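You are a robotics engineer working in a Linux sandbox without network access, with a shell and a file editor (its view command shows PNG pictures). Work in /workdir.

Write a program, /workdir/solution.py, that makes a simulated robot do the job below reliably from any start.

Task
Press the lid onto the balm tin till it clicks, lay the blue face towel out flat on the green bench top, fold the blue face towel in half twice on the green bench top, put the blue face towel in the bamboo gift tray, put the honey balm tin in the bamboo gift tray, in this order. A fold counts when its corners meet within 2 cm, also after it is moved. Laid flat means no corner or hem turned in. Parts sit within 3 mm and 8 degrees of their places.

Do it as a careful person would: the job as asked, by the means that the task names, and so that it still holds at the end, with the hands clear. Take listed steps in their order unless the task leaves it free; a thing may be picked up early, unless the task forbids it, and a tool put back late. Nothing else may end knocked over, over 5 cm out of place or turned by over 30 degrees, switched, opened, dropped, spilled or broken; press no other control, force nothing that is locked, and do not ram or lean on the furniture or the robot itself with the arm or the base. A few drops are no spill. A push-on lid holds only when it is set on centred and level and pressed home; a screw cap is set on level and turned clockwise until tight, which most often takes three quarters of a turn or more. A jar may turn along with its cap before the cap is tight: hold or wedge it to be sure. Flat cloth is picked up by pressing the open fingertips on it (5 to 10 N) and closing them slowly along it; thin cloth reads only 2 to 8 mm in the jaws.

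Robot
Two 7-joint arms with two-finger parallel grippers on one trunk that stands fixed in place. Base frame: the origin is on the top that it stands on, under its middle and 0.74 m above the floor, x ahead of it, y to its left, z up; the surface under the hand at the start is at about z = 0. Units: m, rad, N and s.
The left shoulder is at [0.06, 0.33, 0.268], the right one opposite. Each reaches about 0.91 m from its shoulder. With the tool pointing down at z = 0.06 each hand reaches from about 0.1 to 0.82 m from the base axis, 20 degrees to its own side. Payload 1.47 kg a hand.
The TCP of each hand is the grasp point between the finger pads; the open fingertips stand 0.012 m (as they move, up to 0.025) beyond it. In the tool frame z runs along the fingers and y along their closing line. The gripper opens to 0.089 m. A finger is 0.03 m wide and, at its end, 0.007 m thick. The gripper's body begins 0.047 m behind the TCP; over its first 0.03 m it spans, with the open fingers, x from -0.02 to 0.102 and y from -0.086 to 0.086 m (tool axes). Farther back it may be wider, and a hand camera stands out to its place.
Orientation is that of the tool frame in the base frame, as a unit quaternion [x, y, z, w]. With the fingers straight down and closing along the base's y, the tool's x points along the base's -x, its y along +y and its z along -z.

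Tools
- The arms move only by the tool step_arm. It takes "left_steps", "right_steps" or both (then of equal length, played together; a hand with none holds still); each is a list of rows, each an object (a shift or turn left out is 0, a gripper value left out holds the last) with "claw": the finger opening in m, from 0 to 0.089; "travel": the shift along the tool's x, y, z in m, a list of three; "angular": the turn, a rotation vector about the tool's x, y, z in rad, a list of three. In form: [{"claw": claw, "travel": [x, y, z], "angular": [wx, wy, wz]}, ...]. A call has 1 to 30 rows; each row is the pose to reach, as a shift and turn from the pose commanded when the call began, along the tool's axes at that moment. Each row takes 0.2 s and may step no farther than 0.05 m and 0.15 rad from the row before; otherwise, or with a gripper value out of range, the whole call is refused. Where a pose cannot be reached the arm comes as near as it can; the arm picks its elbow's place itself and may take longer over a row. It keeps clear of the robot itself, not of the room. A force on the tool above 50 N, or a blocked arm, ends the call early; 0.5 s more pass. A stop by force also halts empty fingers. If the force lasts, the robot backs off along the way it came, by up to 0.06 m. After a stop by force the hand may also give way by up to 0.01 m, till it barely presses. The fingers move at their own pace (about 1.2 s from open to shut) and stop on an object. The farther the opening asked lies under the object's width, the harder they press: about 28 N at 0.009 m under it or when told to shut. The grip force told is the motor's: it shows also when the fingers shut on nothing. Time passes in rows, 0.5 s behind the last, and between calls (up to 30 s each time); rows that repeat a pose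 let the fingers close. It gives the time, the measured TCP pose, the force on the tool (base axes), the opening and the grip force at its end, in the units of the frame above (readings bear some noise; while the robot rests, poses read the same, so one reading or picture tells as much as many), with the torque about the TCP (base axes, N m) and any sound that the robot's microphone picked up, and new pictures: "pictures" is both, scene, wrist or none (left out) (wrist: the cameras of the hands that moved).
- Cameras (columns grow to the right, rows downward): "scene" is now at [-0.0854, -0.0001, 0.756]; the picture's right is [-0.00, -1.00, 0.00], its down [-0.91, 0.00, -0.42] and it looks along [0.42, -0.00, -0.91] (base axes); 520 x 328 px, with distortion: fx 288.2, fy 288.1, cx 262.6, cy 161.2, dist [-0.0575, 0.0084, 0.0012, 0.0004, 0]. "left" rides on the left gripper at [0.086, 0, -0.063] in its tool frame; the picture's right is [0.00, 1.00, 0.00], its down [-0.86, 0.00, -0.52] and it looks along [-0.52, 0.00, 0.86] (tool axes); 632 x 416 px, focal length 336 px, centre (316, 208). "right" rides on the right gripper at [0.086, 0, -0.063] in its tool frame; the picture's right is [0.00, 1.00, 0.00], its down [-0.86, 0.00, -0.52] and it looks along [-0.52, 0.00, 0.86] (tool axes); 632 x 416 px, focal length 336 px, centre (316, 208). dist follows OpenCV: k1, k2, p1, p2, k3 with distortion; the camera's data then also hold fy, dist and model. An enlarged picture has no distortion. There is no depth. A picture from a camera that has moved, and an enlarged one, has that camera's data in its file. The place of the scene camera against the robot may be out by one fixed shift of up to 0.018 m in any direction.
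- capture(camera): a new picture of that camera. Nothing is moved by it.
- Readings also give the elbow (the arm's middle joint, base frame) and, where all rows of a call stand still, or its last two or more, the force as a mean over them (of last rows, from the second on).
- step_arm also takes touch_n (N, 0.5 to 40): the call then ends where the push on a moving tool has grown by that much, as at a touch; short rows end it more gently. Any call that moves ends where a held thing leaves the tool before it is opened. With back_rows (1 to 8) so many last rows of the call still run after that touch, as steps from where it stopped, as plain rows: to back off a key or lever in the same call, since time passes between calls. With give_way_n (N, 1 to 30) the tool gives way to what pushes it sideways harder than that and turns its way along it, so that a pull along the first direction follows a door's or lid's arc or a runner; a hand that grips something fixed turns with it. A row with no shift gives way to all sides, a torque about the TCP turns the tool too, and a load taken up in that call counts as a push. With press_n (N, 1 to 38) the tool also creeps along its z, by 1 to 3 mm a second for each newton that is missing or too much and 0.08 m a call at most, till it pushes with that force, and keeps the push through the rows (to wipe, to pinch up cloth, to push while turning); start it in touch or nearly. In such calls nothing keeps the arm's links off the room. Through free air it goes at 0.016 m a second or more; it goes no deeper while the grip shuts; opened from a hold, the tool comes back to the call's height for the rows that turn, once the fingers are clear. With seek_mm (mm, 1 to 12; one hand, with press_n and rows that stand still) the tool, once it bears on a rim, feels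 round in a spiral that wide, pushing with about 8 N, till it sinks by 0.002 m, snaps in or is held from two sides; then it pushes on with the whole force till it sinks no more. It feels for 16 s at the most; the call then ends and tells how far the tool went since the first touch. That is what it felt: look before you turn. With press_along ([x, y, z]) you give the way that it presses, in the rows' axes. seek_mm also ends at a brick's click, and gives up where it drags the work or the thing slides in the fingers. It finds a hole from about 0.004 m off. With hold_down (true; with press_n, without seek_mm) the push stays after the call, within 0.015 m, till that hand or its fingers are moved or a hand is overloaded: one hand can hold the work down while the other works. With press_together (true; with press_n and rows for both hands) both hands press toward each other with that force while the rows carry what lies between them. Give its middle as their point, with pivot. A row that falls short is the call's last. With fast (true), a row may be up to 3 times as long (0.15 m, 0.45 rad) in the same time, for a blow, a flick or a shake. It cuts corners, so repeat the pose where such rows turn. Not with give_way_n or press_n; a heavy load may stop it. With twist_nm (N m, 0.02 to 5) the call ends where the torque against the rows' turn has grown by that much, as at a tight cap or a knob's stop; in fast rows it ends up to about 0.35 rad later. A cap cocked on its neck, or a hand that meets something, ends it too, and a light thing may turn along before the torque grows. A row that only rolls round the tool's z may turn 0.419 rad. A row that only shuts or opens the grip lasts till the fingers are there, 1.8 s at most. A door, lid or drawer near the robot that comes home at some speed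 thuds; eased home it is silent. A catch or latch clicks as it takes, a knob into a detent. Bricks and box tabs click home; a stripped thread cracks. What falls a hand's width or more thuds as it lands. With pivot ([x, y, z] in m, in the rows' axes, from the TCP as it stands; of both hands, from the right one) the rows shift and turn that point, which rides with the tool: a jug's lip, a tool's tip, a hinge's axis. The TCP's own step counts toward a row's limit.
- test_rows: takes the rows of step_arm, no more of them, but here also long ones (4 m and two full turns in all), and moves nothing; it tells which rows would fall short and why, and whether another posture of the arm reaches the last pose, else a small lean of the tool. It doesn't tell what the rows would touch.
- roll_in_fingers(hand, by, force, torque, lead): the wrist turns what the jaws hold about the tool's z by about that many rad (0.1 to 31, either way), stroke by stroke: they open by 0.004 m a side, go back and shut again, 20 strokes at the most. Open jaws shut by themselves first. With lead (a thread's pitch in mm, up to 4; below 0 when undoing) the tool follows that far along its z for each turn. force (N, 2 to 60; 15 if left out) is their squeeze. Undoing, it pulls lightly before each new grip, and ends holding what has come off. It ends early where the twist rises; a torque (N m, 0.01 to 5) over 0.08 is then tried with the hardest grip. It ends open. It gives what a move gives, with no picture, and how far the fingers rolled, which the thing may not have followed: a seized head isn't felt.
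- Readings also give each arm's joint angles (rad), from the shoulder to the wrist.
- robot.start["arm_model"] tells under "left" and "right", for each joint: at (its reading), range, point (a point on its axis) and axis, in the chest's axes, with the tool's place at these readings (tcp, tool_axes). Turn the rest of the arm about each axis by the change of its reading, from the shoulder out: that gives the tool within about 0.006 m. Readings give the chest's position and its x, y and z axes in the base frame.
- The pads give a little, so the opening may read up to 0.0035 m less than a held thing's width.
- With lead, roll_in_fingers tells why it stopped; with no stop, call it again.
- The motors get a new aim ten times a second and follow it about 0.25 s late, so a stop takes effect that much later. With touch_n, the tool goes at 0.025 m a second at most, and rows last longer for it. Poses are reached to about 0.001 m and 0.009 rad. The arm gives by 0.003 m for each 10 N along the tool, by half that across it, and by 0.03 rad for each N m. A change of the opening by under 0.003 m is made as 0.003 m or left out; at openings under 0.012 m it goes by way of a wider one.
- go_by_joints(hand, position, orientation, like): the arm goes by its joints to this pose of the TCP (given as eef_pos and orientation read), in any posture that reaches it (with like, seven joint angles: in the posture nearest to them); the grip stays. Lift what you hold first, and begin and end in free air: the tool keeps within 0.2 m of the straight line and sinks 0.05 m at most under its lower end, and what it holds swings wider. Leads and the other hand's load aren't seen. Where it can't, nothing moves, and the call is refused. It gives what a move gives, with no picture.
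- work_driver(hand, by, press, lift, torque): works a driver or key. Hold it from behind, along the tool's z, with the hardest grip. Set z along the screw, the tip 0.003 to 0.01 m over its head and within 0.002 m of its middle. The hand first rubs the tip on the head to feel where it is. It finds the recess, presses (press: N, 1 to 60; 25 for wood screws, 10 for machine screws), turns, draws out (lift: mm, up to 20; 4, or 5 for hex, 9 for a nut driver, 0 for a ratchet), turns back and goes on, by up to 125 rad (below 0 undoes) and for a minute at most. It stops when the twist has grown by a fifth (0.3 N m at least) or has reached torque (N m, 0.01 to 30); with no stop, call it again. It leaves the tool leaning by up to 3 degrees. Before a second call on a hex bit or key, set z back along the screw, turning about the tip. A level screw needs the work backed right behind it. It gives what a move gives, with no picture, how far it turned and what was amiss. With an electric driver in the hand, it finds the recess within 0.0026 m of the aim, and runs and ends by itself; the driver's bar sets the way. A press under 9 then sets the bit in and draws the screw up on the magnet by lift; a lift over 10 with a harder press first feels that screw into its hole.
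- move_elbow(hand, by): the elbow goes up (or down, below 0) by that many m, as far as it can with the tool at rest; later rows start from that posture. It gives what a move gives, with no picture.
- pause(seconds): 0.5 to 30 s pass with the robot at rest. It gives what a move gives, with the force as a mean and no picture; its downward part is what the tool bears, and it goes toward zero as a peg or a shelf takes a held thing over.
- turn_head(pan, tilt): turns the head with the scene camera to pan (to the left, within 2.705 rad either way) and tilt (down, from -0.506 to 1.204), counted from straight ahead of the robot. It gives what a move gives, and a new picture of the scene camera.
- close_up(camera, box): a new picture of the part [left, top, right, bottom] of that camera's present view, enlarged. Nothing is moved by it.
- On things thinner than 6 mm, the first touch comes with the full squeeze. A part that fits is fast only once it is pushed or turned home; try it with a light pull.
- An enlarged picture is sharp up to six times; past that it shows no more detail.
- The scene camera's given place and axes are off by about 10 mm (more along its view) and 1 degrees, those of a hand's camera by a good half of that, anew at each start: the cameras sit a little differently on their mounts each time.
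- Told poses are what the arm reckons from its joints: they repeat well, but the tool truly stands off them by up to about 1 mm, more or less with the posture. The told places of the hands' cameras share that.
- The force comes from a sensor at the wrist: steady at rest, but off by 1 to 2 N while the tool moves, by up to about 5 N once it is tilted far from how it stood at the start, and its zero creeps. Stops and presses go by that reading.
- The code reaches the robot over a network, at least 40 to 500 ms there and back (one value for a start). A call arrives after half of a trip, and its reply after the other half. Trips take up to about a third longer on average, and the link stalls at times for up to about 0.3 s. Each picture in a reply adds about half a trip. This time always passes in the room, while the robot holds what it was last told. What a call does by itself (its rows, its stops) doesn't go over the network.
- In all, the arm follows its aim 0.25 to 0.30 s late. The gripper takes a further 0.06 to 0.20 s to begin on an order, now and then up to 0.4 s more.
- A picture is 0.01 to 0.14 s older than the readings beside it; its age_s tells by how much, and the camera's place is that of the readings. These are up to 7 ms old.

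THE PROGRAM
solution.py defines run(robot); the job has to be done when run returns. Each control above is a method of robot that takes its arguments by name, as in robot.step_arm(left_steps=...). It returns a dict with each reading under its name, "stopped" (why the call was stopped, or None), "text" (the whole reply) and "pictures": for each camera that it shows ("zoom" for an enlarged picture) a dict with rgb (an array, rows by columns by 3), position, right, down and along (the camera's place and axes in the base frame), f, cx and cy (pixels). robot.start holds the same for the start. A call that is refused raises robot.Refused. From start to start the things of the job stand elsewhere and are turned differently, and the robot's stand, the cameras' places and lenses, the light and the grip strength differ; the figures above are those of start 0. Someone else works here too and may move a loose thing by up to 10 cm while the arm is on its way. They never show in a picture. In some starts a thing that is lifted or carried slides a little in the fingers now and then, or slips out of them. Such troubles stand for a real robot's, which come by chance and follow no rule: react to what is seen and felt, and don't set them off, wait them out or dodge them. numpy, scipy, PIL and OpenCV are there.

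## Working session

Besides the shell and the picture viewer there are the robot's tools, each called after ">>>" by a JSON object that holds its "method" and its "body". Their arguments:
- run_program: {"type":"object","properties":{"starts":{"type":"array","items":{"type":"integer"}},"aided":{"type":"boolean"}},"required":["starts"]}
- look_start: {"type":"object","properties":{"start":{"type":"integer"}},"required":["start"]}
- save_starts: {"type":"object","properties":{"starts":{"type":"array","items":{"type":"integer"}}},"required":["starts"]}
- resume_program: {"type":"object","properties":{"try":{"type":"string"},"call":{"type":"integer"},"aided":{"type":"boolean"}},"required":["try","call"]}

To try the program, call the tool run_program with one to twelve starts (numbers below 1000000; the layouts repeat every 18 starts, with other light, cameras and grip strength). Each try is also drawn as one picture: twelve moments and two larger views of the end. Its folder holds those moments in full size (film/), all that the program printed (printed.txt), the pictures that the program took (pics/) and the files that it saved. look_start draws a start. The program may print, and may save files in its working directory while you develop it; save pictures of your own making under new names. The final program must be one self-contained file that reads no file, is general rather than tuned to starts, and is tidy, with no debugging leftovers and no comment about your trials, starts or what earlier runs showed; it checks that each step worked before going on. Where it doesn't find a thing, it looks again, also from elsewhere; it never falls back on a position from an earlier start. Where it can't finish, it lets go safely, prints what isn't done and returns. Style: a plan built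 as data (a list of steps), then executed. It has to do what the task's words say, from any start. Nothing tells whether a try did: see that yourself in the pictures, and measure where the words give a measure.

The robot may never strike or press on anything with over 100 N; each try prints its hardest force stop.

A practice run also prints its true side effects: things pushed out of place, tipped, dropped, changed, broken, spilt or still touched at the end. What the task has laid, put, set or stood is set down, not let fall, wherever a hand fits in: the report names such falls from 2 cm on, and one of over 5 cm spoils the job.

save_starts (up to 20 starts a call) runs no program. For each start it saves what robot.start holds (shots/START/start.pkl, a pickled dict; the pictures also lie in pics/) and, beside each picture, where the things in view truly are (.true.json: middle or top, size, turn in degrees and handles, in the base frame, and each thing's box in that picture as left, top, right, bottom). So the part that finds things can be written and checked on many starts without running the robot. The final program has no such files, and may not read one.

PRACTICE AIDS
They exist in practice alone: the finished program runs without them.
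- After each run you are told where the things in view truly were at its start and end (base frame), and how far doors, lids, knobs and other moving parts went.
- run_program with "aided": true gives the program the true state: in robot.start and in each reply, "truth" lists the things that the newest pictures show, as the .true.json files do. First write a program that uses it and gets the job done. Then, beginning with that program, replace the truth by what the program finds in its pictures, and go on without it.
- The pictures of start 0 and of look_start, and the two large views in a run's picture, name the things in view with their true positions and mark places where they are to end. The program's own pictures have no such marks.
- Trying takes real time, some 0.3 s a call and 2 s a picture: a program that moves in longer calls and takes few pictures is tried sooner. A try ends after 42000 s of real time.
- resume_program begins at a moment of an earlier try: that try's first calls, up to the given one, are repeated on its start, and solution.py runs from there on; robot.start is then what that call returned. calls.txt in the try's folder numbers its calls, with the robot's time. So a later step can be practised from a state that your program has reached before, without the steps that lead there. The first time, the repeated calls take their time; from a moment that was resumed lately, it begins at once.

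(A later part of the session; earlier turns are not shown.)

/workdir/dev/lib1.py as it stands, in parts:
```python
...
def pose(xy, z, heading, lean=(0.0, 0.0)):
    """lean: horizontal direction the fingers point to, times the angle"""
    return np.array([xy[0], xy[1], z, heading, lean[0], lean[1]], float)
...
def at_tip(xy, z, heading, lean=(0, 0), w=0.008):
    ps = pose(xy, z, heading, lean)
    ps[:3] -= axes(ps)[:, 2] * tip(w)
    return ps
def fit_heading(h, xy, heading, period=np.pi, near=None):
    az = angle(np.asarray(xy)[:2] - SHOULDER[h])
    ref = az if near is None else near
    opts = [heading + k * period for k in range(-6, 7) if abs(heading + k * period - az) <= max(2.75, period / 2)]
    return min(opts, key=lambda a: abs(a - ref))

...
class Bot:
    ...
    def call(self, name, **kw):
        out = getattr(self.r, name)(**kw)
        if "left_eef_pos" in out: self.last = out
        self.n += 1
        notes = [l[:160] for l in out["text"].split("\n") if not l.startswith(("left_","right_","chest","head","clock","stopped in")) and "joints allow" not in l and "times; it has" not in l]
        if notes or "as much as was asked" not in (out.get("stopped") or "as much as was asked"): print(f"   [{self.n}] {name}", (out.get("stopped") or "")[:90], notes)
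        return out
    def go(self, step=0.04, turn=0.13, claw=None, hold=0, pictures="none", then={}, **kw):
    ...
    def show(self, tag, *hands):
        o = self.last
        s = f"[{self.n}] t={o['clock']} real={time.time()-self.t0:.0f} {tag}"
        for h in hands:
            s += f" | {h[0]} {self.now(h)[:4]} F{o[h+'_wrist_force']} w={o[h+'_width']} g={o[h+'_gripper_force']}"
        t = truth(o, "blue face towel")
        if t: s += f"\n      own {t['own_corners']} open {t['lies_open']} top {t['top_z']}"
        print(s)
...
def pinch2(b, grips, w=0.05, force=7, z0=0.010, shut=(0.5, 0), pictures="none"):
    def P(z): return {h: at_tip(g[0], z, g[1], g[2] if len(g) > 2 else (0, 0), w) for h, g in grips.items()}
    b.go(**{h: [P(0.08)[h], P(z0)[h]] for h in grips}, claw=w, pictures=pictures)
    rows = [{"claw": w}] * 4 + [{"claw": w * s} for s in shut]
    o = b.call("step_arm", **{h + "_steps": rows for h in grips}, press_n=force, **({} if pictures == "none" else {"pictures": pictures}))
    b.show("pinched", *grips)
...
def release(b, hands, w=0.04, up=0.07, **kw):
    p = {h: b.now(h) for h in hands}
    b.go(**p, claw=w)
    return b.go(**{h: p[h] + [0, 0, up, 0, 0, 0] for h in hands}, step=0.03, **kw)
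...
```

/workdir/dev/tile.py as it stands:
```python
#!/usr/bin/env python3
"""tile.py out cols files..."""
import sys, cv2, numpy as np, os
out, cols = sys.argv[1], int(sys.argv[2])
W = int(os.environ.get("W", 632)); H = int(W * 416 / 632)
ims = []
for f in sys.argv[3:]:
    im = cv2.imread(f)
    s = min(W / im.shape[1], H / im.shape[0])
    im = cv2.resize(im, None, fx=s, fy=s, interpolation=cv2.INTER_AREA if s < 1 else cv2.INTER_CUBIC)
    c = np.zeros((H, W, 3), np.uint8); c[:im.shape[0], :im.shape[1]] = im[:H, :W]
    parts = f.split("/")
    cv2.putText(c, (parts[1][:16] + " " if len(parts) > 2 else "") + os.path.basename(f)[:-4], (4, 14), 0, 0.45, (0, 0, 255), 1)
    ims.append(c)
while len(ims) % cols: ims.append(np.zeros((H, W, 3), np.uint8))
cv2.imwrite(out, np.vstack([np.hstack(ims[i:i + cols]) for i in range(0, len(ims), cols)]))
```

View /workdir/v/a.png

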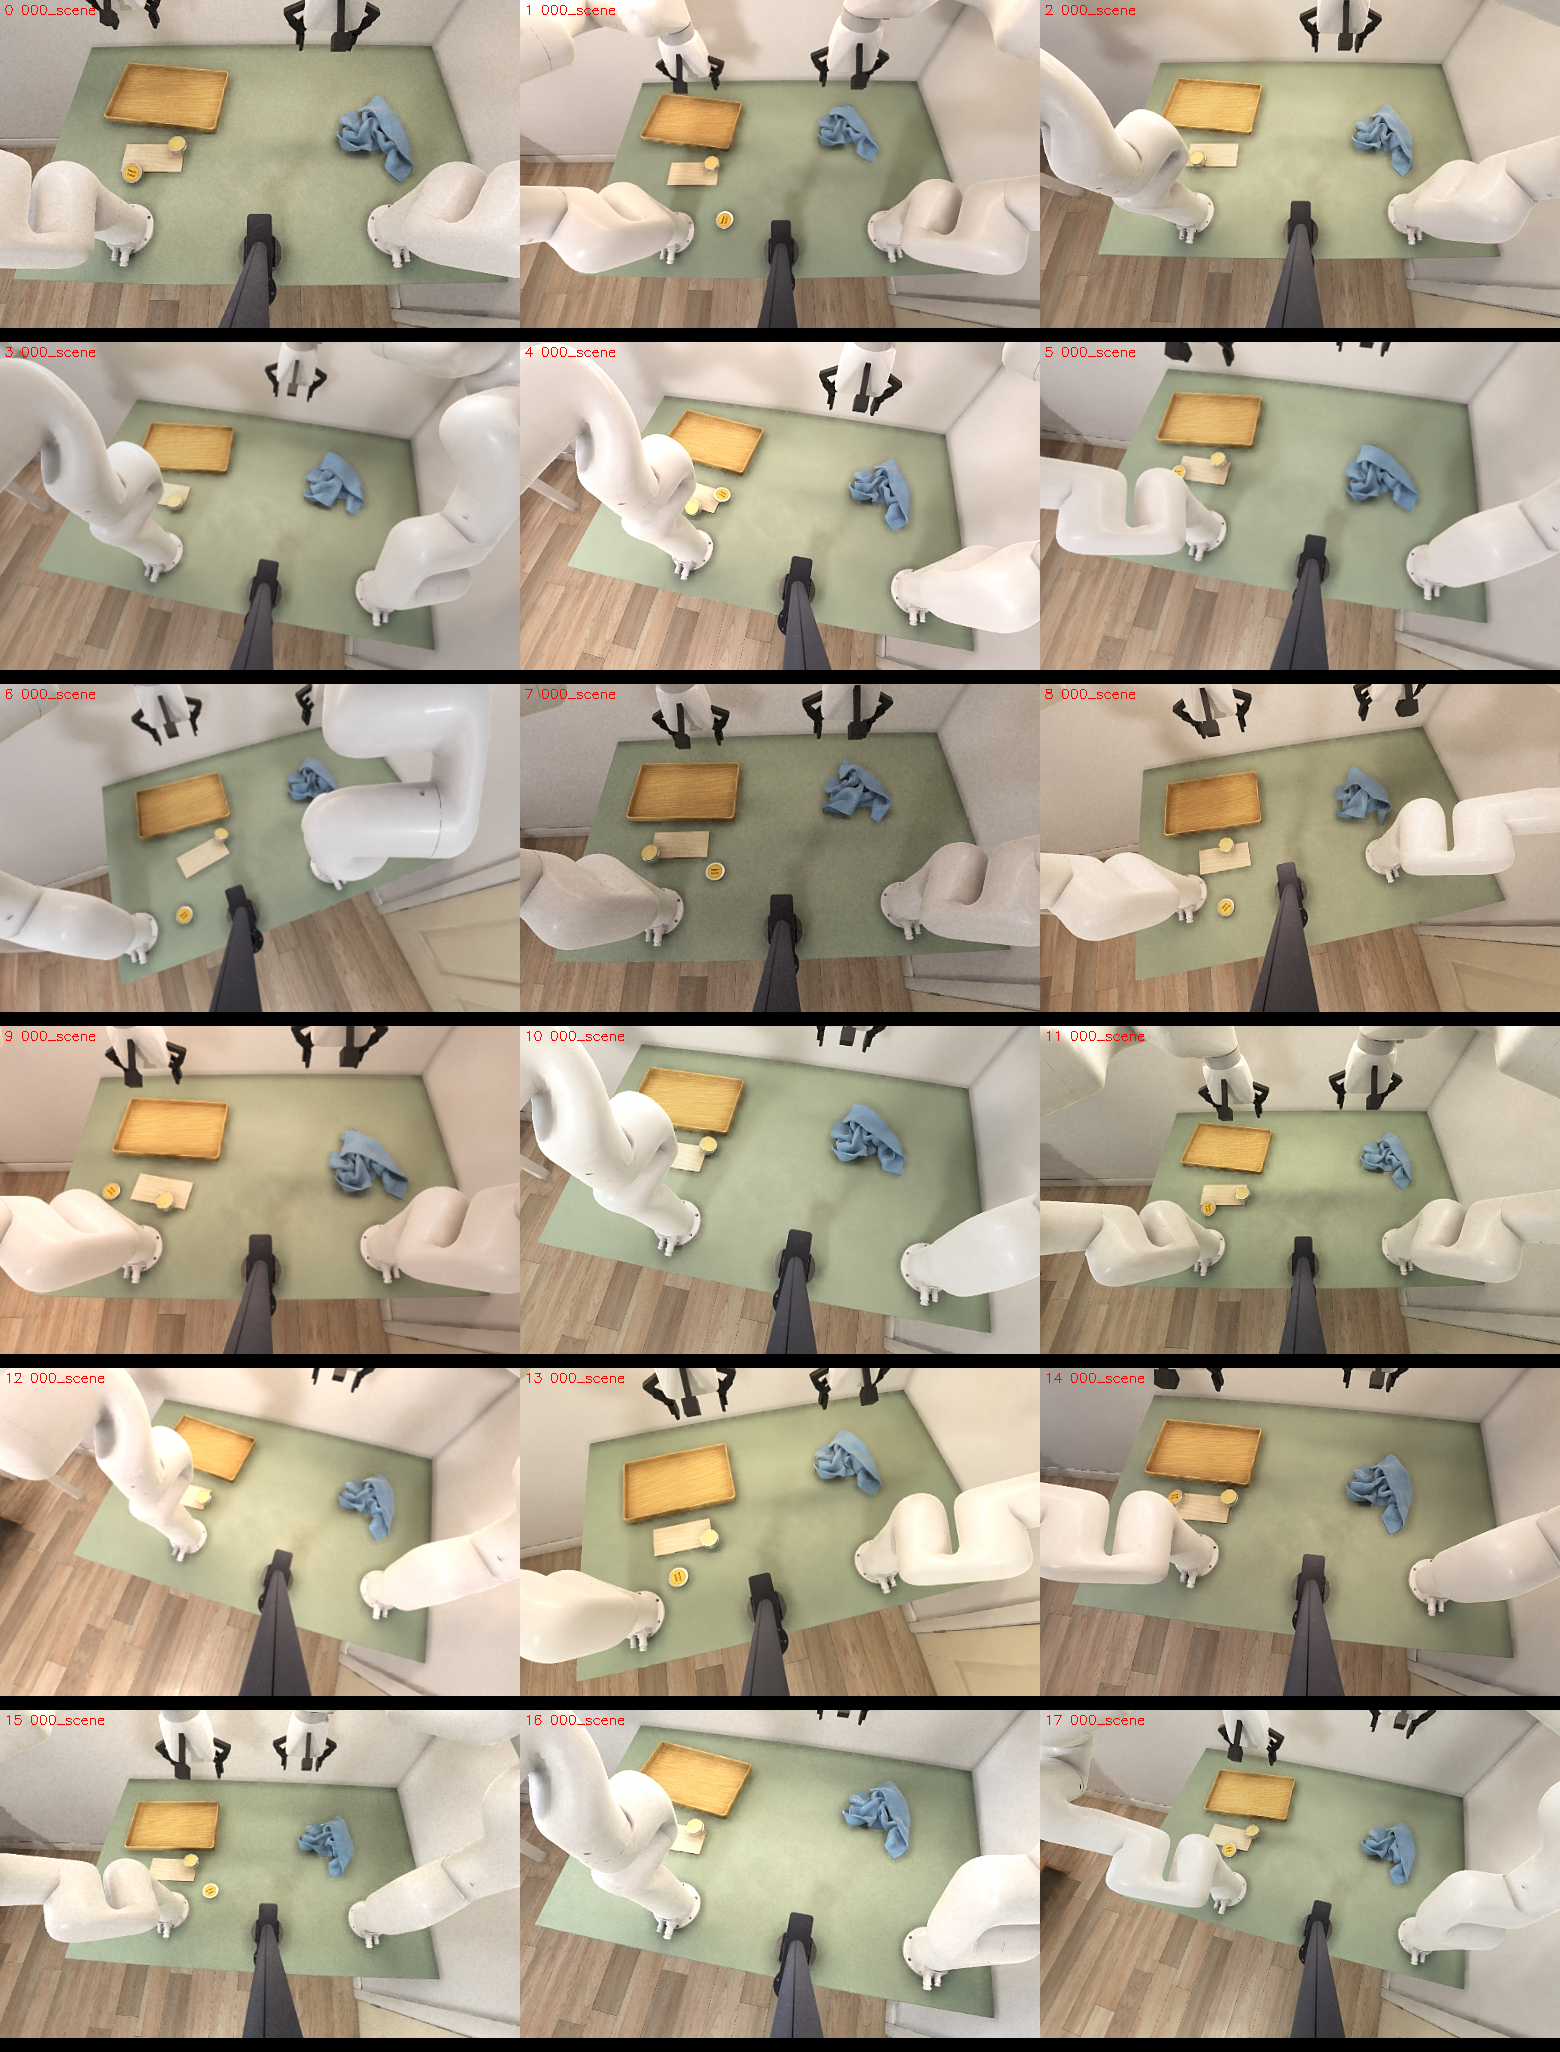

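```bash
cd /workdir
cat dev/lib1.py - > solution.py <<'EOF'
def run(robot):
    b = Bot(robot)
    b.show("start")
    e = np.array([0, -1.0])
    xy = np.array([0.515, 0.016])
    hd = fit_heading("left", xy, 0.0)
    print(hd)
    b.go(left=pose(xy, 0.17, hd), pictures="wrist")
    pinch2(b, {"left": (xy, hd, e * 0.3)}, w=0.055, force=8, z0=0.018, pictures="wrist")
    def arc(pts, **kw): b.go(left=[at_tip(p[:2], p[2], hd, e * p[3]) for p in pts], step=0.03, **kw)
    arc([(0.515, 0.01, 0.05, 0.3), (0.51, -0.03, 0.15, 0.2), (0.5, -0.05, 0.26, 0.0)], pictures="both")
    b.show("up", "left")
    arc([(0.445, 0.175, 0.26, 0.0)], pictures="both", hold=3)
    b.show("over", "left")
    arc([(0.445, 0.19, 0.215, 0.0), (0.445, 0.25, 0.17, 0.2), (0.445, 0.32, 0.10, 0.3),  (0.445, 0.36, 0.03, 0.3)], pictures="both")
    b.show("down", "left")
    release(b, ["left"], w=0.035, pictures="wrist")
    b.go(left=pose((0.5, 0.33), 0.25, hd), pictures="wrist")
    b.go(left=pose((0.55, 0.55), 0.35, hd))
    b.show("in tray")
    b.call("close_up", camera="scene", box=[100, 60, 240, 150])
EOF
```

```text
(no output)
```

>>> {"method": "resume_program", "body": {"try": "016_start7", "call": 62, "aided": true}}

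```text
start 7: the program ran to its end; ended at 197 s after 11 calls; force stops 0; side effects: none; picture: runs/017_start7/film.png
truly, at the start (base frame, m): balm tin lid middle [0.168, 0.187, 0.006], turned -87.0 degrees; blue face towel middle [0.432, -0.245, 0.022], its own corners [[0.398, -0.141, 0.003], [0.491, -0.169, 0.003], [0.466, -0.198, 0.025], [0.316, -0.304, 0.003]], 26% lying open; green bench top top [0.314, 0.005, 0.0], turned -90.0 degrees; bamboo gift tray inside top [0.445, 0.305, 0.005], turned -2.0 degrees; honey balm tin middle [0.224, 0.378, 0.022], turned 24.0 degrees; bamboo gift tray middle [0.445, 0.305, 0.014], turned -2.0 degrees; balm board middle [0.257, 0.3, 0.005], turned -90.0 degrees
truly, at the end (base frame, m): balm tin lid middle [0.168, 0.187, 0.006], turned -87.0 degrees; blue face towel middle [0.429, 0.296, 0.018], its own corners [[0.48, 0.417, 0.011], [0.467, 0.403, 0.027], [0.486, 0.398, 0.02], [0.501, 0.389, 0.015]], 28% lying open; green bench top top [0.314, 0.005, 0.0], turned -90.0 degrees; bamboo gift tray inside top [0.445, 0.305, 0.005], turned -2.0 degrees; honey balm tin middle [0.224, 0.378, 0.022], turned 24.0 degrees; bamboo gift tray middle [0.445, 0.305, 0.014], turned -2.0 degrees
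[0] t=170.3 real=0 start
      own [[0.582, 0.021, 0.006], [0.559, 0.023, 0.01], [0.576, 0.025, 0.012], [0.582, 0.015, 0.014]] open 0.28 top 0.039
0.0
[3] t=179.2 real=31 pinched | l [0.519 0.017 0.035 0.002] F[0.8, -0.1, 11.3] w=0.0099 g=25.4
      own [[0.58, 0.03, 0.009], [0.558, 0.025, 0.02], [0.577, 0.028, 0.027], [0.58, 0.025, 0.035]] open 0.26 top 0.04
[4] t=182.2 real=51 up | l [ 0.5   -0.048  0.276  0.002] F[-0.1, -0.2, -0.7] w=0.0084 g=21.5
      own [[0.561, -0.031, 0.251], [0.54, -0.037, 0.26], [0.559, -0.037, 0.268], [0.563, -0.041, 0.276]] open 0.08 top 0.277
[5] t=185.5 real=67 over | l [0.446 0.174 0.286 0.   ] F[0.0, -0.1, -0.5] w=0.0084 g=21.0
      own [[0.507, 0.19, 0.261], [0.486, 0.185, 0.27], [0.505, 0.183, 0.278], [0.509, 0.178, 0.287]] open 0.07 top 0.288
[6] t=188.9 real=89 down | l [ 0.446  0.368  0.053 -0.006] F[-0.1, -0.4, 1.0] w=0.0081 g=20.1
      own [[0.487, 0.404, 0.026], [0.484, 0.376, 0.031], [0.495, 0.388, 0.033], [0.509, 0.374, 0.049]] open 0.26 top 0.055
[10] t=196.3 real=117 in tray
      own [[0.48, 0.417, 0.011], [0.467, 0.403, 0.027], [0.486, 0.398, 0.02], [0.501, 0.389, 0.015]] open 0.28 top 0.044
```

```bash
cd /workdir; ls runs/017_start7/pics/*.png | tail -n 14; W=520 dev/tile.py v/a.png 3 $(ls runs/017_start7/pics/*.png | tail -n 12)
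```

```text
runs/017_start7/pics/095_zoom.png
runs/017_start7/pics/096_left.png
runs/017_start7/pics/097_left.png
runs/017_start7/pics/098_left.png
runs/017_start7/pics/100_left.png
runs/017_start7/pics/100_scene.png
runs/017_start7/pics/101_left.png
runs/017_start7/pics/101_scene.png
runs/017_start7/pics/102_left.png
runs/017_start7/pics/102_scene.png
runs/017_start7/pics/104_left.png
runs/017_start7/pics/105_left.png
runs/017_start7/pics/107_zoom.png
```

View /workdir/v/a.png

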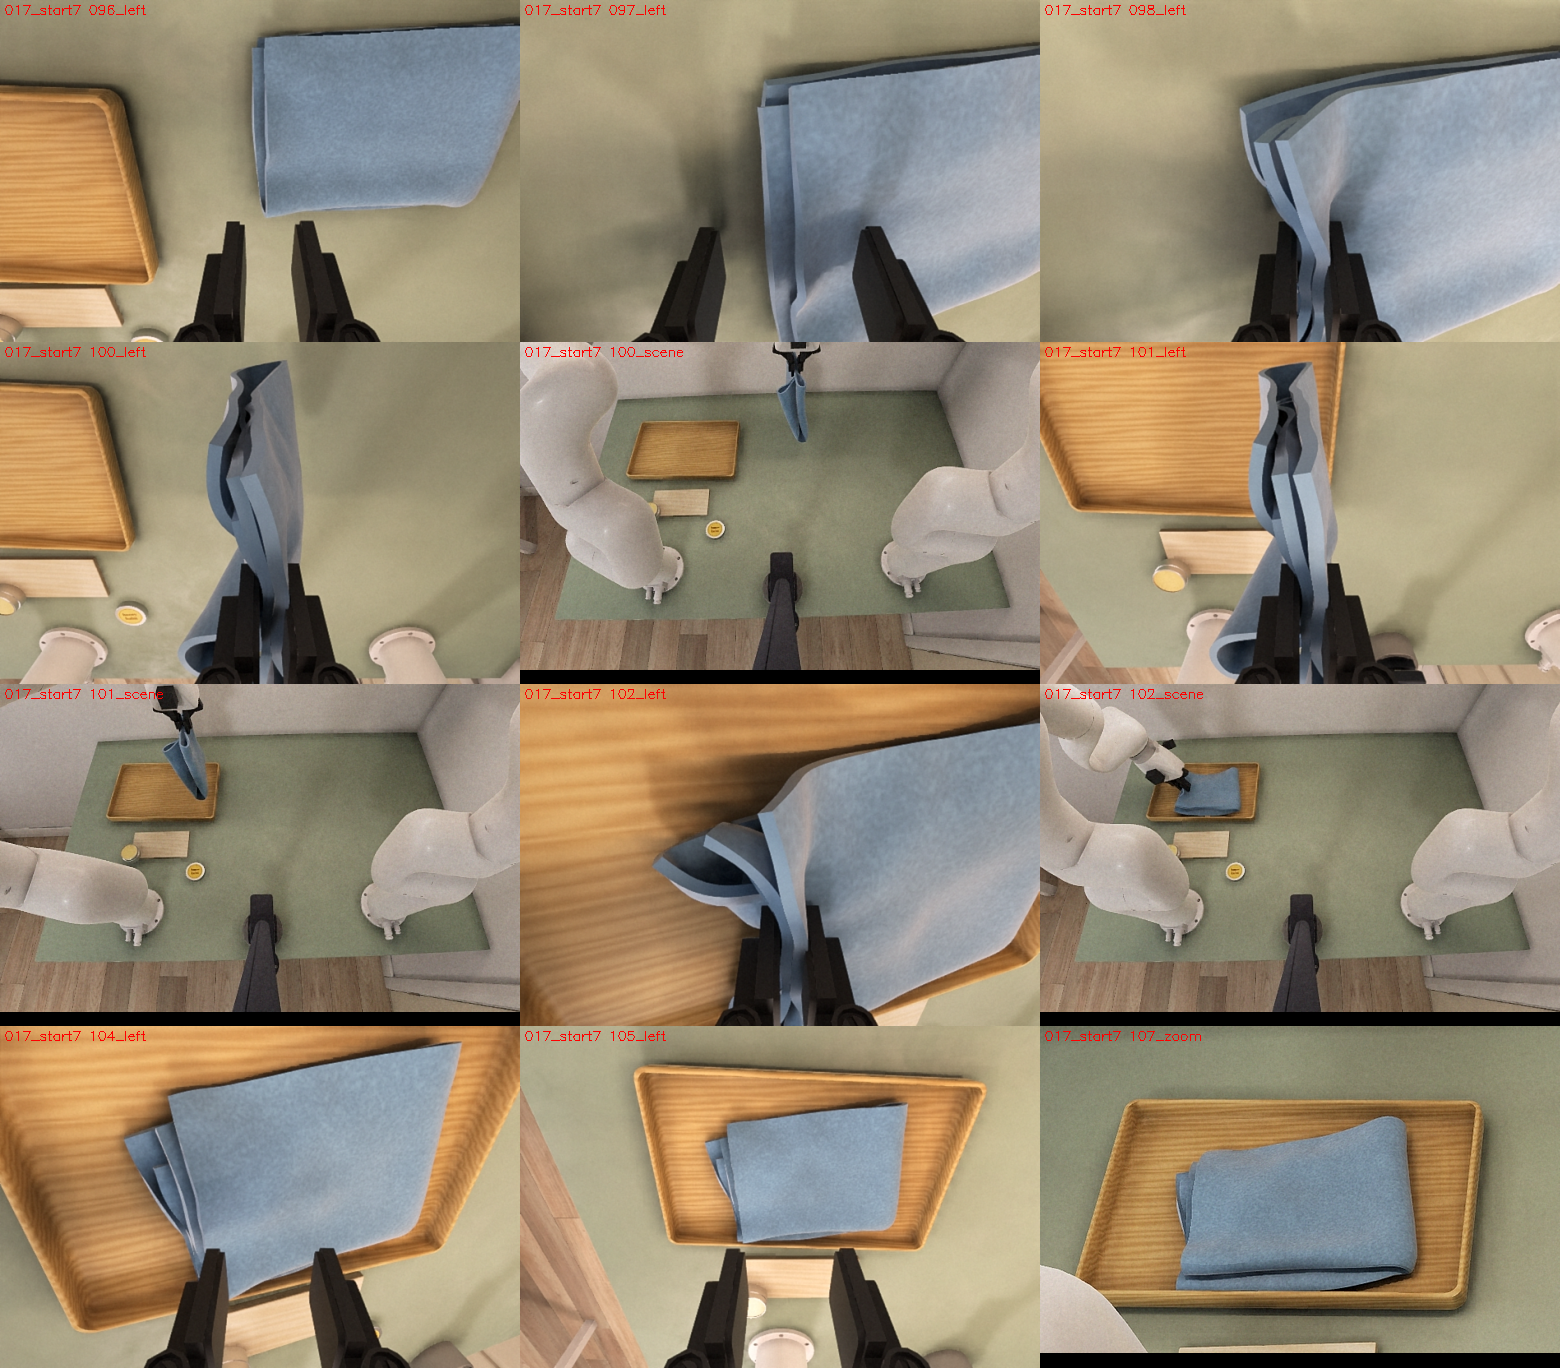

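```bash
cd /workdir; grep -n "" runs/017_start7/calls.txt | tail -n 13
cat dev/lib1.py - > solution.py <<'EOF'
def run(robot):
    b = Bot(robot)
    e = np.array([0, -1.0]); hd = 0.0
    def arc(pts, **kw): b.go(left=[at_tip(p[:2], p[2], hd, e * p[3]) for p in pts], step=0.03, **kw)
    arc([(0.515, 0.02, 0.04, 0.4), (0.49, 0.06, 0.08, 0.6), (0.46, 0.13, 0.085, 0.6)], pictures="both")
    b.show("up", "left")
    arc([(0.455, 0.25, 0.085, 0.6)], pictures="both")
    b.show("over", "left")
    arc([(0.455, 0.34, 0.07, 0.6), (0.455, 0.37, 0.025, 0.5)], pictures="both")
    b.show("down", "left")
    release(b, ["left"], w=0.035, pictures="wrist")
    b.go(left=pose((0.5, 0.33), 0.25, hd), pictures="wrist")
    b.go(left=pose((0.55, 0.55), 0.35, hd))
    b.show("in tray")
    b.call("close_up", camera="scene", box=[100, 60, 240, 150])
EOF
```

```text
61:61 170.1 s step_arm
62:62 170.3 s close_up
63:63 173.2 s step_arm
64:64 175.1 s step_arm
65:65 179.2 s step_arm
66:66 182.2 s step_arm
67:67 185.5 s step_arm
68:68 188.9 s step_arm
69:69 190.7 s step_arm
70:70 192.2 s step_arm
71:71 193.9 s step_arm
72:72 196.3 s step_arm
73:73 196.6 s close_up
```

>>> {"method": "resume_program", "body": {"try": "017_start7", "call": 65, "aided": true}}

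```text
start 7: the program ran to its end; ended at 194 s after 8 calls; force stops 0; side effects: none; picture: runs/018_start7/film.png
truly, at the start (base frame, m): balm tin lid middle [0.168, 0.187, 0.006], turned -87.0 degrees; blue face towel middle [0.432, -0.245, 0.022], its own corners [[0.398, -0.141, 0.003], [0.491, -0.169, 0.003], [0.466, -0.198, 0.025], [0.316, -0.304, 0.003]], 26% lying open; green bench top top [0.314, 0.005, 0.0], turned -90.0 degrees; bamboo gift tray inside top [0.445, 0.305, 0.005], turned -2.0 degrees; honey balm tin middle [0.224, 0.378, 0.022], turned 24.0 degrees; bamboo gift tray middle [0.445, 0.305, 0.014], turned -2.0 degrees; balm board middle [0.257, 0.3, 0.005], turned -90.0 degrees
truly, at the end (base frame, m): balm tin lid middle [0.168, 0.187, 0.006], turned -87.0 degrees; blue face towel middle [0.449, 0.289, 0.018], its own corners [[0.519, 0.383, 0.009], [0.497, 0.391, 0.013], [0.515, 0.394, 0.014], [0.522, 0.394, 0.018]], 26% lying open; green bench top top [0.314, 0.005, 0.0], turned -90.0 degrees; bamboo gift tray inside top [0.445, 0.305, 0.005], turned -2.0 degrees; honey balm tin middle [0.224, 0.378, 0.022], turned 24.0 degrees; bamboo gift tray middle [0.445, 0.305, 0.014], turned -2.0 degrees
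[1] t=181.8 real=15 up | l [0.457 0.146 0.099 0.006] F[-0.1, -0.3, -0.4] w=0.0087 g=21.7
      own [[0.519, 0.149, 0.075], [0.497, 0.146, 0.085], [0.517, 0.146, 0.092], [0.52, 0.147, 0.101]] open 0.24 top 0.102
[2] t=183.6 real=25 over | l [ 0.456  0.264  0.105 -0.   ] F[0.0, -0.5, -0.2] w=0.0087 g=22.2
      own [[0.519, 0.263, 0.074], [0.496, 0.265, 0.087], [0.514, 0.27, 0.09], [0.517, 0.272, 0.096]] open 0.24 top 0.106
[3] t=185.9 real=38 down | l [ 0.455  0.382  0.046 -0.002] F[-0.2, -0.4, 0.8] w=0.0081 g=21.0
      own [[0.518, 0.384, 0.011], [0.495, 0.386, 0.027], [0.514, 0.39, 0.032], [0.518, 0.39, 0.041]] open 0.26 top 0.047
[7] t=193.2 real=53 in tray
      own [[0.519, 0.383, 0.009], [0.497, 0.391, 0.013], [0.515, 0.394, 0.014], [0.522, 0.394, 0.018]] open 0.26 top 0.04
```

```bash
cd /workdir; W=520 dev/tile.py v/a.png 3 $(ls runs/018_start7/pics/*.png | tail -n 9)
```

```text
(no output)
```

View /workdir/v/a.png

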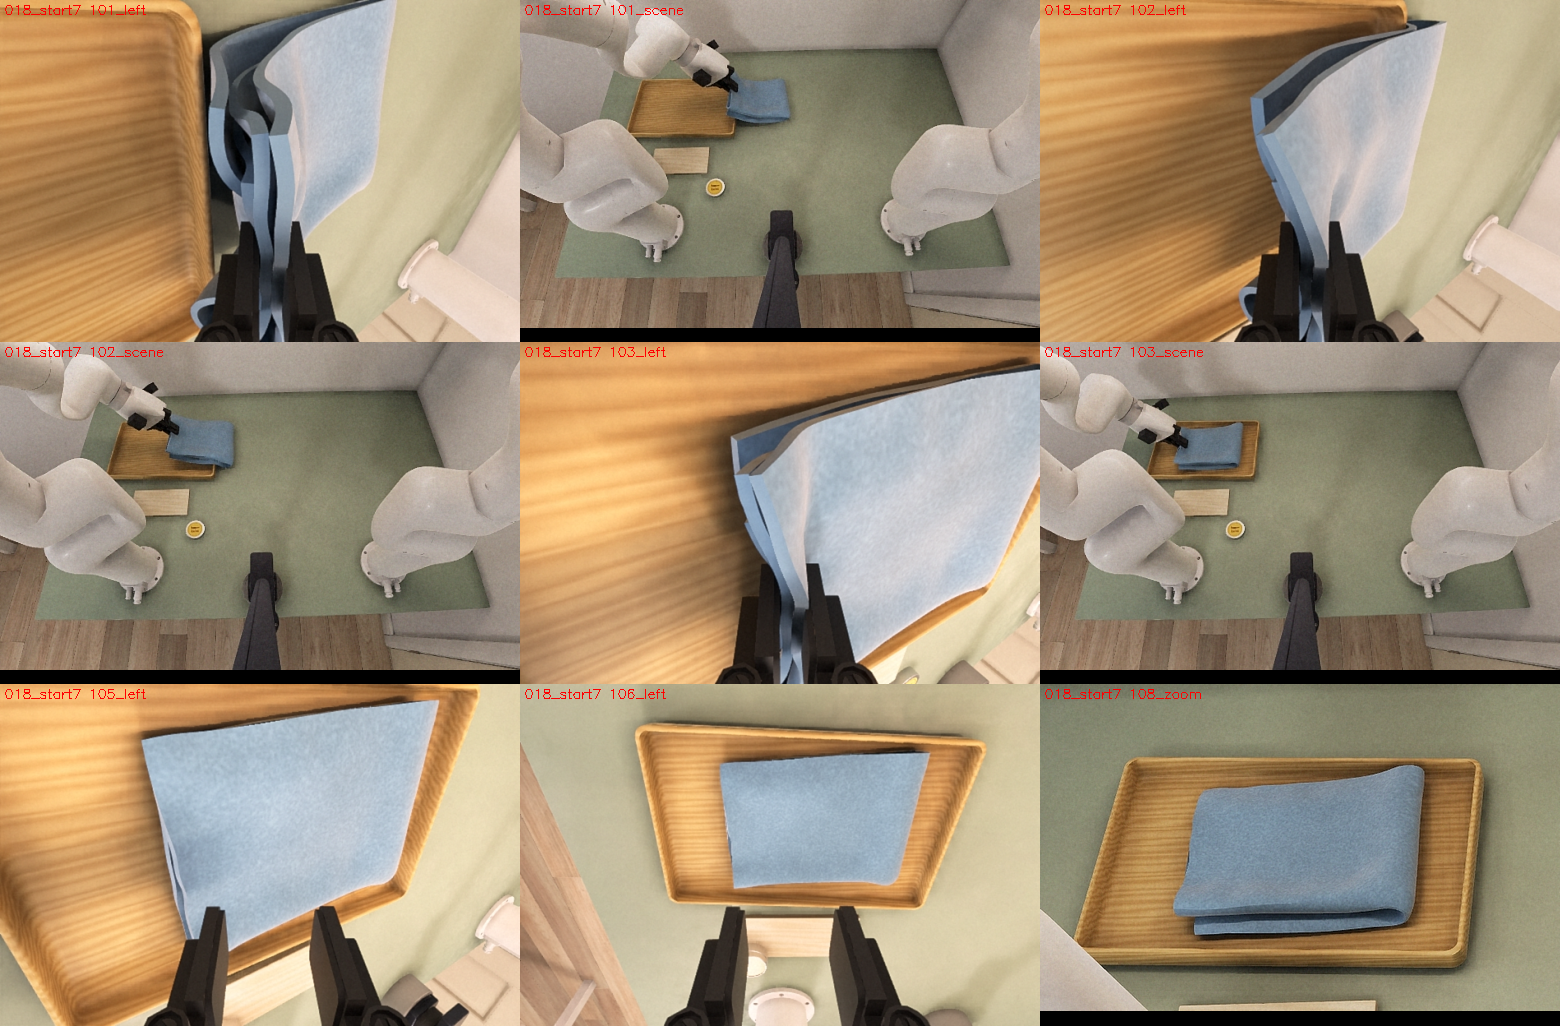

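```bash
cd /workdir
python3 - <<'EOF'
import json,glob,numpy as np
for s in range(18):
    T={}
    for f in glob.glob(f'shots/{s}/pics/*.true.json'):
        for t in json.load(open(f))['things']: T[t['name']]=t
    def d(n):
        t=T.get(n)
        if not t: return '-'.ljust(42)
        c=np.array(t['centre']); return f"{c} t{t.get('tilt')} r{np.hypot(c[0]-.06,c[1]-.33):.3f}".ljust(42)
    b=T.get('balm board'); tr=T['bamboo gift tray']
    print(s, 'lid',d('balm tin lid'),'tin',d('honey balm tin'),'board',b and (b['centre'][:2],b['yaw']),'tray',tr['centre'][:2],tr['yaw'])
EOF
W=632 dev/tile.py v/a.png 2 shots/0/pics/000_left.png shots/1/pics/000_left.png shots/6/pics/000_left.png shots/9/pics/000_left.png
```

```text
0 lid [0.208 0.346 0.013] t16 r0.149             tin [0.287 0.231 0.022] t0 r0.248              board ([0.257, 0.3], -90.0) tray [0.465, 0.284] -8.0
1 lid [0.097 0.176 0.006] t0 r0.158              tin [0.286 0.235 0.022] t0 r0.245              board ([0.257, 0.3], -90.0) tray [0.475, 0.335] -9.0Traceback (most recent call last):
  File "<stdin>", line 10, in <module>
KeyError: 'bamboo gift tray'
```

View /workdir/v/a.png

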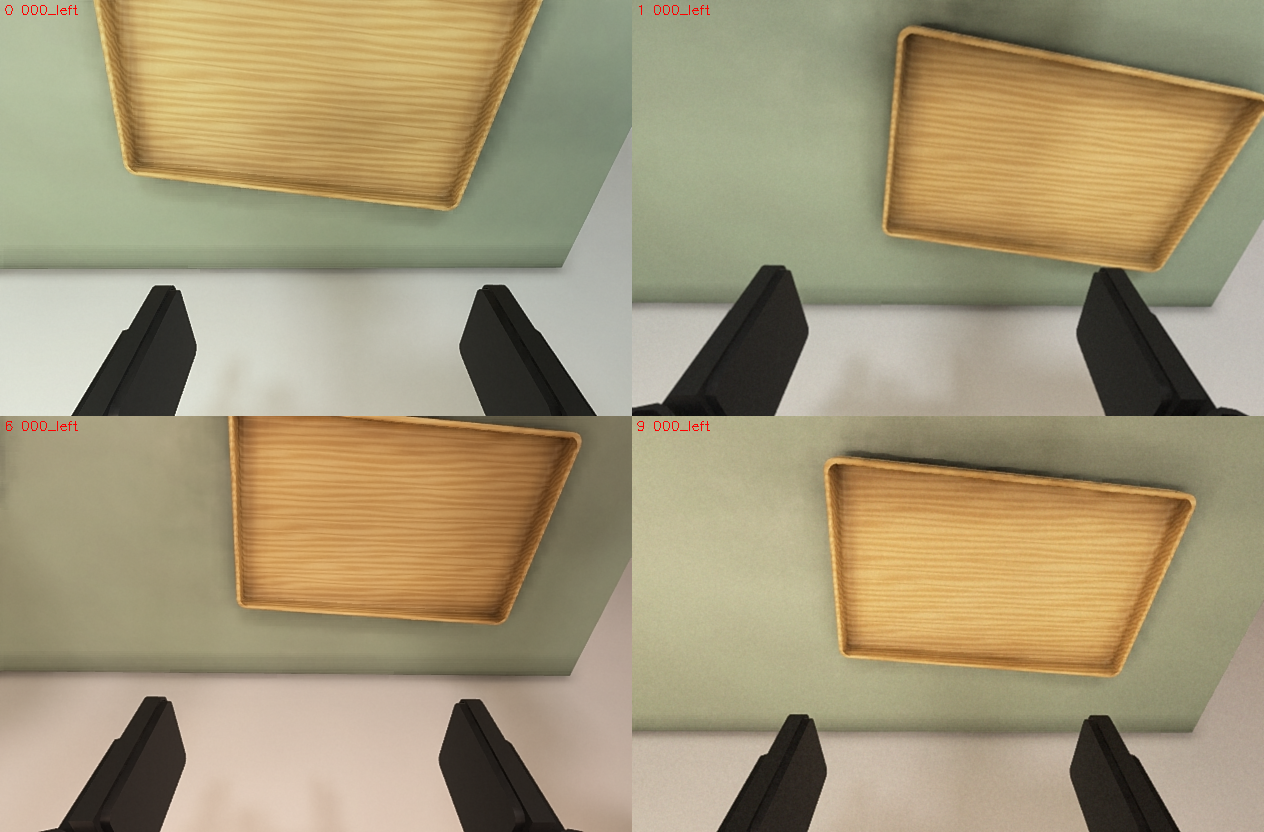

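```bash
cd /workdir; python3 - <<'EOF'
import json,glob,numpy as np
for s in range(18):
    T={}
    for f in glob.glob(f'shots/{s}/pics/*.true.json'):
        for t in json.load(open(f))['things']: T[t['name']]=t
    def d(n):
        t=T.get(n)
        if not t: return '-'.ljust(38)
        c=np.array(t['centre']); return f"{c} t{t.get('tilt')} r{np.hypot(c[0]-.06,c[1]-.33):.3f}".ljust(38)
    b=T.get('balm board'); tr=T.get('bamboo gift tray')
    print(s, 'lid',d('balm tin lid'),'tin',d('honey balm tin'),'board',b and (b['centre'][:2],b['yaw']),'tray',tr and (tr['centre'][:2],tr['yaw']))
EOF
python3 - <<'EOF'
import pickle,numpy as np
for s in range(18):
    st=pickle.load(open(f'/workdir/shots/{s}/start.pkl','rb'))
    print(s, st['left_eef_pos'], st['right_eef_pos'], st['head pan, tilt'], np.round(st['left_joint angles'],1), np.round(st['right_joint angles'],1))
EOF
```

```text
0 lid [0.208 0.346 0.013] t16 r0.149         tin [0.287 0.231 0.022] t0 r0.248          board ([0.257, 0.3], -90.0) tray ([0.465, 0.284], -8.0)
1 lid [0.097 0.176 0.006] t0 r0.158          tin [0.286 0.235 0.022] t0 r0.245          board ([0.257, 0.3], -90.0) tray ([0.475, 0.335], -9.0)
2 lid [0.195 0.453 0.006] t0 r0.183          tin [0.235 0.341 0.022] t0 r0.175          board None tray None
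3 lid [0.151 0.538 0.006] t0 r0.227          tin [0.227 0.342 0.022] t0 r0.167          board None tray None
4 lid [0.255 0.294 0.012] t14 r0.198         tin [0.19  0.369 0.021] t20 r0.136         board ([0.241, 0.38], -98.0) tray None
5 lid [0.23  0.472 0.014] t17 r0.222         tin [0.293 0.352 0.022] t0 r0.234          board ([0.257, 0.4], -90.0) tray ([0.457, 0.433], 4.0)
6 lid [0.065 0.177 0.006] t0 r0.153          tin [ 0.29  -0.011  0.021] t21 r0.411      board ([0.241, 0.071], -78.0) tray ([0.475, 0.096], -4.0)
7 lid [0.168 0.187 0.006] t0 r0.179          tin [0.224 0.378 0.022] t0 r0.171          board ([0.257, 0.3], -90.0) tray ([0.445, 0.305], -2.0)
8 lid [-0.006  0.209  0.006] t0 r0.138       tin [0.194 0.184 0.022] t0 r0.198          board ([0.157, 0.2], -90.0) tray ([0.373, 0.223], -2.0)
9 lid [0.227 0.445 0.006] t0 r0.203          tin [0.188 0.271 0.022] t0 r0.141          board ([0.229, 0.293], -101.0) tray ([0.447, 0.288], -5.0)
10 lid [0.165 0.496 0.006] t0 r0.196          tin [0.298 0.31  0.021] t22 r0.239         board None tray None
11 lid [0.2   0.346 0.012] t13 r0.141         tin [0.252 0.222 0.022] t0 r0.220          board ([0.257, 0.3], -90.0) tray ([0.476, 0.315], -9.0)
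12 lid [0.12  0.561 0.006] t0 r0.239          tin [0.205 0.326 0.022] t0 r0.145          board None tray None
13 lid [0.139 0.221 0.006] t0 r0.135          tin [0.226 0.119 0.022] t0 r0.268          board ([0.257, 0.2], -90.0) tray ([0.448, 0.195], 0.0)
14 lid [0.228 0.438 0.013] t15 r0.200         tin [0.24  0.268 0.022] t0 r0.190          board ([0.207, 0.35], -90.0) tray ([0.401, 0.386], -2.0)
15 lid [0.133 0.201 0.006] t0 r0.148          tin [0.235 0.281 0.022] t0 r0.182          board ([0.207, 0.35], -90.0) tray ([0.392, 0.381], 2.0)
16 lid [0.216 0.497 0.011] t11 r0.229         tin [0.29  0.346 0.022] t0 r0.231          board None tray None
17 lid [0.201 0.381 0.012] t13 r0.150         tin [0.292 0.317 0.022] t0 r0.232          board ([0.257, 0.4], -90.0) tray ([0.465, 0.388], 5.0)
0 [0.49, 0.2954, 0.2663] [0.3689, -0.132, 0.3092] [-0.002, 1.134] [ 1.3 -0.4 -1.1  2.1 -0.4  1.3 -2.8] [ 0.9 -0.4 -0.3  2.2 -0.1  1.3 -2.5]
1 [0.4051, 0.2239, 0.2747] [0.3595, -0.1545, 0.3315] [-0.017, 1.112] [ 0.6 -0.4 -0.3  2.3 -0.1  1.3 -2.7] [ 1.  -0.5 -0.4  2.2 -0.2  1.4 -2.4]
2 [0.1946, 0.7072, 0.3148] [0.3829, -0.0829, 0.3458] [0.002, 1.134] [-1.2 -0.3 -0.1  2.1 -0.   1.3  1.9] [ 0.8 -0.2 -0.1  2.  -0.   1.4 -2.5]
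3 [0.1243, 0.7253, 0.3214] [0.5422, 0.0155, 0.2548] [0.194, 1.119] [-1.4 -0.3 -0.   2.1 -0.   1.4  1.7] [ 0.3  0.4  0.4  1.4 -0.2  1.3 -2.4]
4 [0.1418, 0.722, 0.2704] [0.3878, -0.0529, 0.3317] [0.19, 1.117] [-1.4 -0.3 -0.   2.2 -0.   1.2  1.8] [ 0.6 -0.2  0.1  1.9  0.   1.4 -2.4]
5 [0.3614, 0.2887, 0.3637] [0.4611, -0.038, 0.349] [0.187, 1.182] [ 1.2 -0.8 -0.6  2.1 -0.5  1.7 -2.5] [ 0.4  0.1  0.2  1.6 -0.   1.5 -2.5]
6 [0.4623, 0.0126, 0.3271] [0.364, -0.3659, 0.3556] [-0.34, 1.168] [ 0.5  0.1  0.2  1.6 -0.   1.4 -2.5] [-0.9 -0.7  0.5  2.2  0.3  1.6  2.6]
7 [0.4225, 0.1892, 0.2571] [0.3664, -0.1364, 0.3235] [-0.014, 1.143] [ 0.7 -0.3 -0.3  2.3 -0.1  1.2 -2.7] [ 1.1 -0.4 -0.4  2.2 -0.2  1.4 -2.4]
8 [0.3815, 0.089, 0.322] [0.3481, -0.3046, 0.3336] [-0.19, 1.243] [ 0.8 -0.3 -0.2  2.  -0.   1.4 -2.5] [ 1.2 -1.  -0.7  2.3 -0.5  1.7 -2.4]
9 [0.3972, 0.2374, 0.2815] [0.3638, -0.1443, 0.3558] [-0.002, 1.14] [ 0.6 -0.5 -0.3  2.3 -0.1  1.3 -2.7] [ 1.  -0.4 -0.4  2.1 -0.2  1.5 -2.4]
10 [0.1283, 0.7251, 0.3266] [0.4622, -0.0221, 0.2982] [0.188, 1.178] [-1.4 -0.3 -0.   2.  -0.   1.4  1.8] [ 0.5  0.1  0.2  1.7 -0.   1.3 -2.5]
11 [0.3544, 0.167, 0.3311] [0.3623, -0.1478, 0.3545] [-0.002, 1.112] [ 0.9 -0.5 -0.3  2.2 -0.2  1.4 -2.5] [ 1.  -0.5 -0.4  2.1 -0.2  1.5 -2.4]
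12 [0.1045, 0.7279, 0.3519] [0.4628, -0.0093, 0.3565] [0.283, 1.225] [-1.4 -0.3 -0.   2.  -0.   1.4  1.7] [ 0.5  0.1  0.2  1.5 -0.   1.5 -2.4]
13 [0.3887, 0.047, 0.3342] [0.3762, -0.2696, 0.3047] [-0.223, 1.171] [ 0.6 -0.2  0.1  1.9  0.   1.4 -2.4] [ 1.2 -0.8 -0.7  2.3 -0.5  1.5 -2.4]
14 [0.3628, 0.2873, 0.328] [0.456, -0.0828, 0.2794] [0.129, 1.216] [ 1.4 -1.  -0.7  2.2 -0.6  1.7 -2.3] [ 0.5 -0.   0.1  1.9  0.   1.2 -2.6]
15 [0.3443, 0.1864, 0.338] [0.4556, -0.0785, 0.2667] [0.052, 1.187] [ 1.1 -0.6 -0.4  2.2 -0.2  1.5 -2.4] [ 0.5 -0.   0.1  2.   0.   1.2 -2.6]
16 [0.1276, 0.7246, 0.3502] [0.5384, -0.0117, 0.257] [0.201, 1.178] [-1.3 -0.3 -0.   2.  -0.   1.4  1.8] [ 0.2  0.4  0.5  1.5 -0.2  1.3 -2.4]
17 [0.3732, 0.2739, 0.3121] [0.533, -0.072, 0.3458] [0.255, 1.203] [ 1.4 -0.9 -0.8  2.3 -0.6  1.6 -2.3] [ 0.1  0.2  0.5  1.4 -0.1  1.5 -2.6]
```

```bash
cd /workdir; python3 - <<'EOF'
import pickle,numpy as np,cv2
rows=[]
for s in [0,1,2,3,6,7,9,12]:
    st=pickle.load(open(f'/workdir/shots/{s}/start.pkl','rb'))
    r=[]
    for h in ['left','right']:
        p=st['pictures'][h]
        im=p['rgb']
        print(s,h,im.shape,p['f'],p['cx'],p['cy'],[k for k in p if k not in('rgb',)], st[h+'_width'])
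        c=im[240:380,90:540]
        r.append(cv2.resize(c,None,fx=1.7,fy=1.7,interpolation=cv2.INTER_CUBIC))
    rows.append(np.hstack(r))
cv2.imwrite('v/a.png',np.vstack(rows)[...,::-1])
print(st['pictures']['left']['position'],st['left_eef_pos'])
print(st['text'][:3000])
EOF
```

```text
0 left (416, 632, 3) 336.5 316.0 208.0 ['position', 'right', 'down', 'along', 'f', 'cx', 'cy', 'age_s'] 0.0888
0 right (416, 632, 3) 336.5 316.0 208.0 ['position', 'right', 'down', 'along', 'f', 'cx', 'cy', 'age_s'] 0.0888
1 left (416, 632, 3) 336.5 316.0 208.0 ['position', 'right', 'down', 'along', 'f', 'cx', 'cy', 'age_s'] 0.0888
1 right (416, 632, 3) 336.5 316.0 208.0 ['position', 'right', 'down', 'along', 'f', 'cx', 'cy', 'age_s'] 0.0888
2 left (416, 632, 3) 336.5 316.0 208.0 ['position', 'right', 'down', 'along', 'f', 'cx', 'cy', 'age_s'] 0.0888
2 right (416, 632, 3) 336.5 316.0 208.0 ['position', 'right', 'down', 'along', 'f', 'cx', 'cy', 'age_s'] 0.0888
3 left (416, 632, 3) 336.5 316.0 208.0 ['position', 'right', 'down', 'along', 'f', 'cx', 'cy', 'age_s'] 0.0888
3 right (416, 632, 3) 336.5 316.0 208.0 ['position', 'right', 'down', 'along', 'f', 'cx', 'cy', 'age_s'] 0.0888
6 left (416, 632, 3) 336.5 316.0 208.0 ['position', 'right', 'down', 'along', 'f', 'cx', 'cy', 'age_s'] 0.0889
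6 right (416, 632, 3) 336.5 316.0 208.0 ['position', 'right', 'down', 'along', 'f', 'cx', 'cy', 'age_s'] 0.0889
7 left (416, 632, 3) 336.5 316.0 208.0 ['position', 'right', 'down', 'along', 'f', 'cx', 'cy', 'age_s'] 0.0887
7 right (416, 632, 3) 336.5 316.0 208.0 ['position', 'right', 'down', 'along', 'f', 'cx', 'cy', 'age_s'] 0.0887
9 left (416, 632, 3) 336.5 316.0 208.0 ['position', 'right', 'down', 'along', 'f', 'cx', 'cy', 'age_s'] 0.0888
9 right (416, 632, 3) 336.5 316.0 208.0 ['position', 'right', 'down', 'along', 'f', 'cx', 'cy', 'age_s'] 0.0888
12 left (416, 632, 3) 336.5 316.0 208.0 ['position', 'right', 'down', 'along', 'f', 'cx', 'cy', 'age_s'] 0.0889
12 right (416, 632, 3) 336.5 316.0 208.0 ['position', 'right', 'down', 'along', 'f', 'cx', 'cy', 'age_s'] 0.0889
[0.0184 0.7275 0.4155] [0.1045, 0.7279, 0.3519]
clock: 0.0
left_eef_pos: [0.1045, 0.7279, 0.3519]
left_orientation: [-0.001, 1.0, 0.0, 0.001]
left_wrist_force: [0.0, 0.0, 0.0]
left_ft_torque: [0.0, 0.0, 0.0]
left_width: 0.0889
left_gripper_force: 0.1
left_joint angles: [-1.435, -0.262, -0.023, 1.958, -0.003, 1.445, 1.688]
left_elbow: [0.0551, 0.305, 0.565]
right_eef_pos: [0.4628, -0.0093, 0.3565]
right_orientation: [0.0, 1.0, 0.0, 0.0]
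right_wrist_force: [0.0, 0.0, 0.0]
right_ft_torque: [0.0, 0.0, 0.0]
right_width: 0.0889
right_gripper_force: 0.1
right_joint angles: [0.469, 0.138, 0.227, 1.51, -0.031, 1.497, -2.447]
right_elbow: [0.1362, -0.2779, 0.551]
chest position: [-0.0002, -0.0, 0.268]
chest axes: [[1.0, 0.0, 0.0], [0.0, 1.0, 0.0], [0.0, 0.0, 1.0]]
head pan, tilt: [0.283, 1.225]
```

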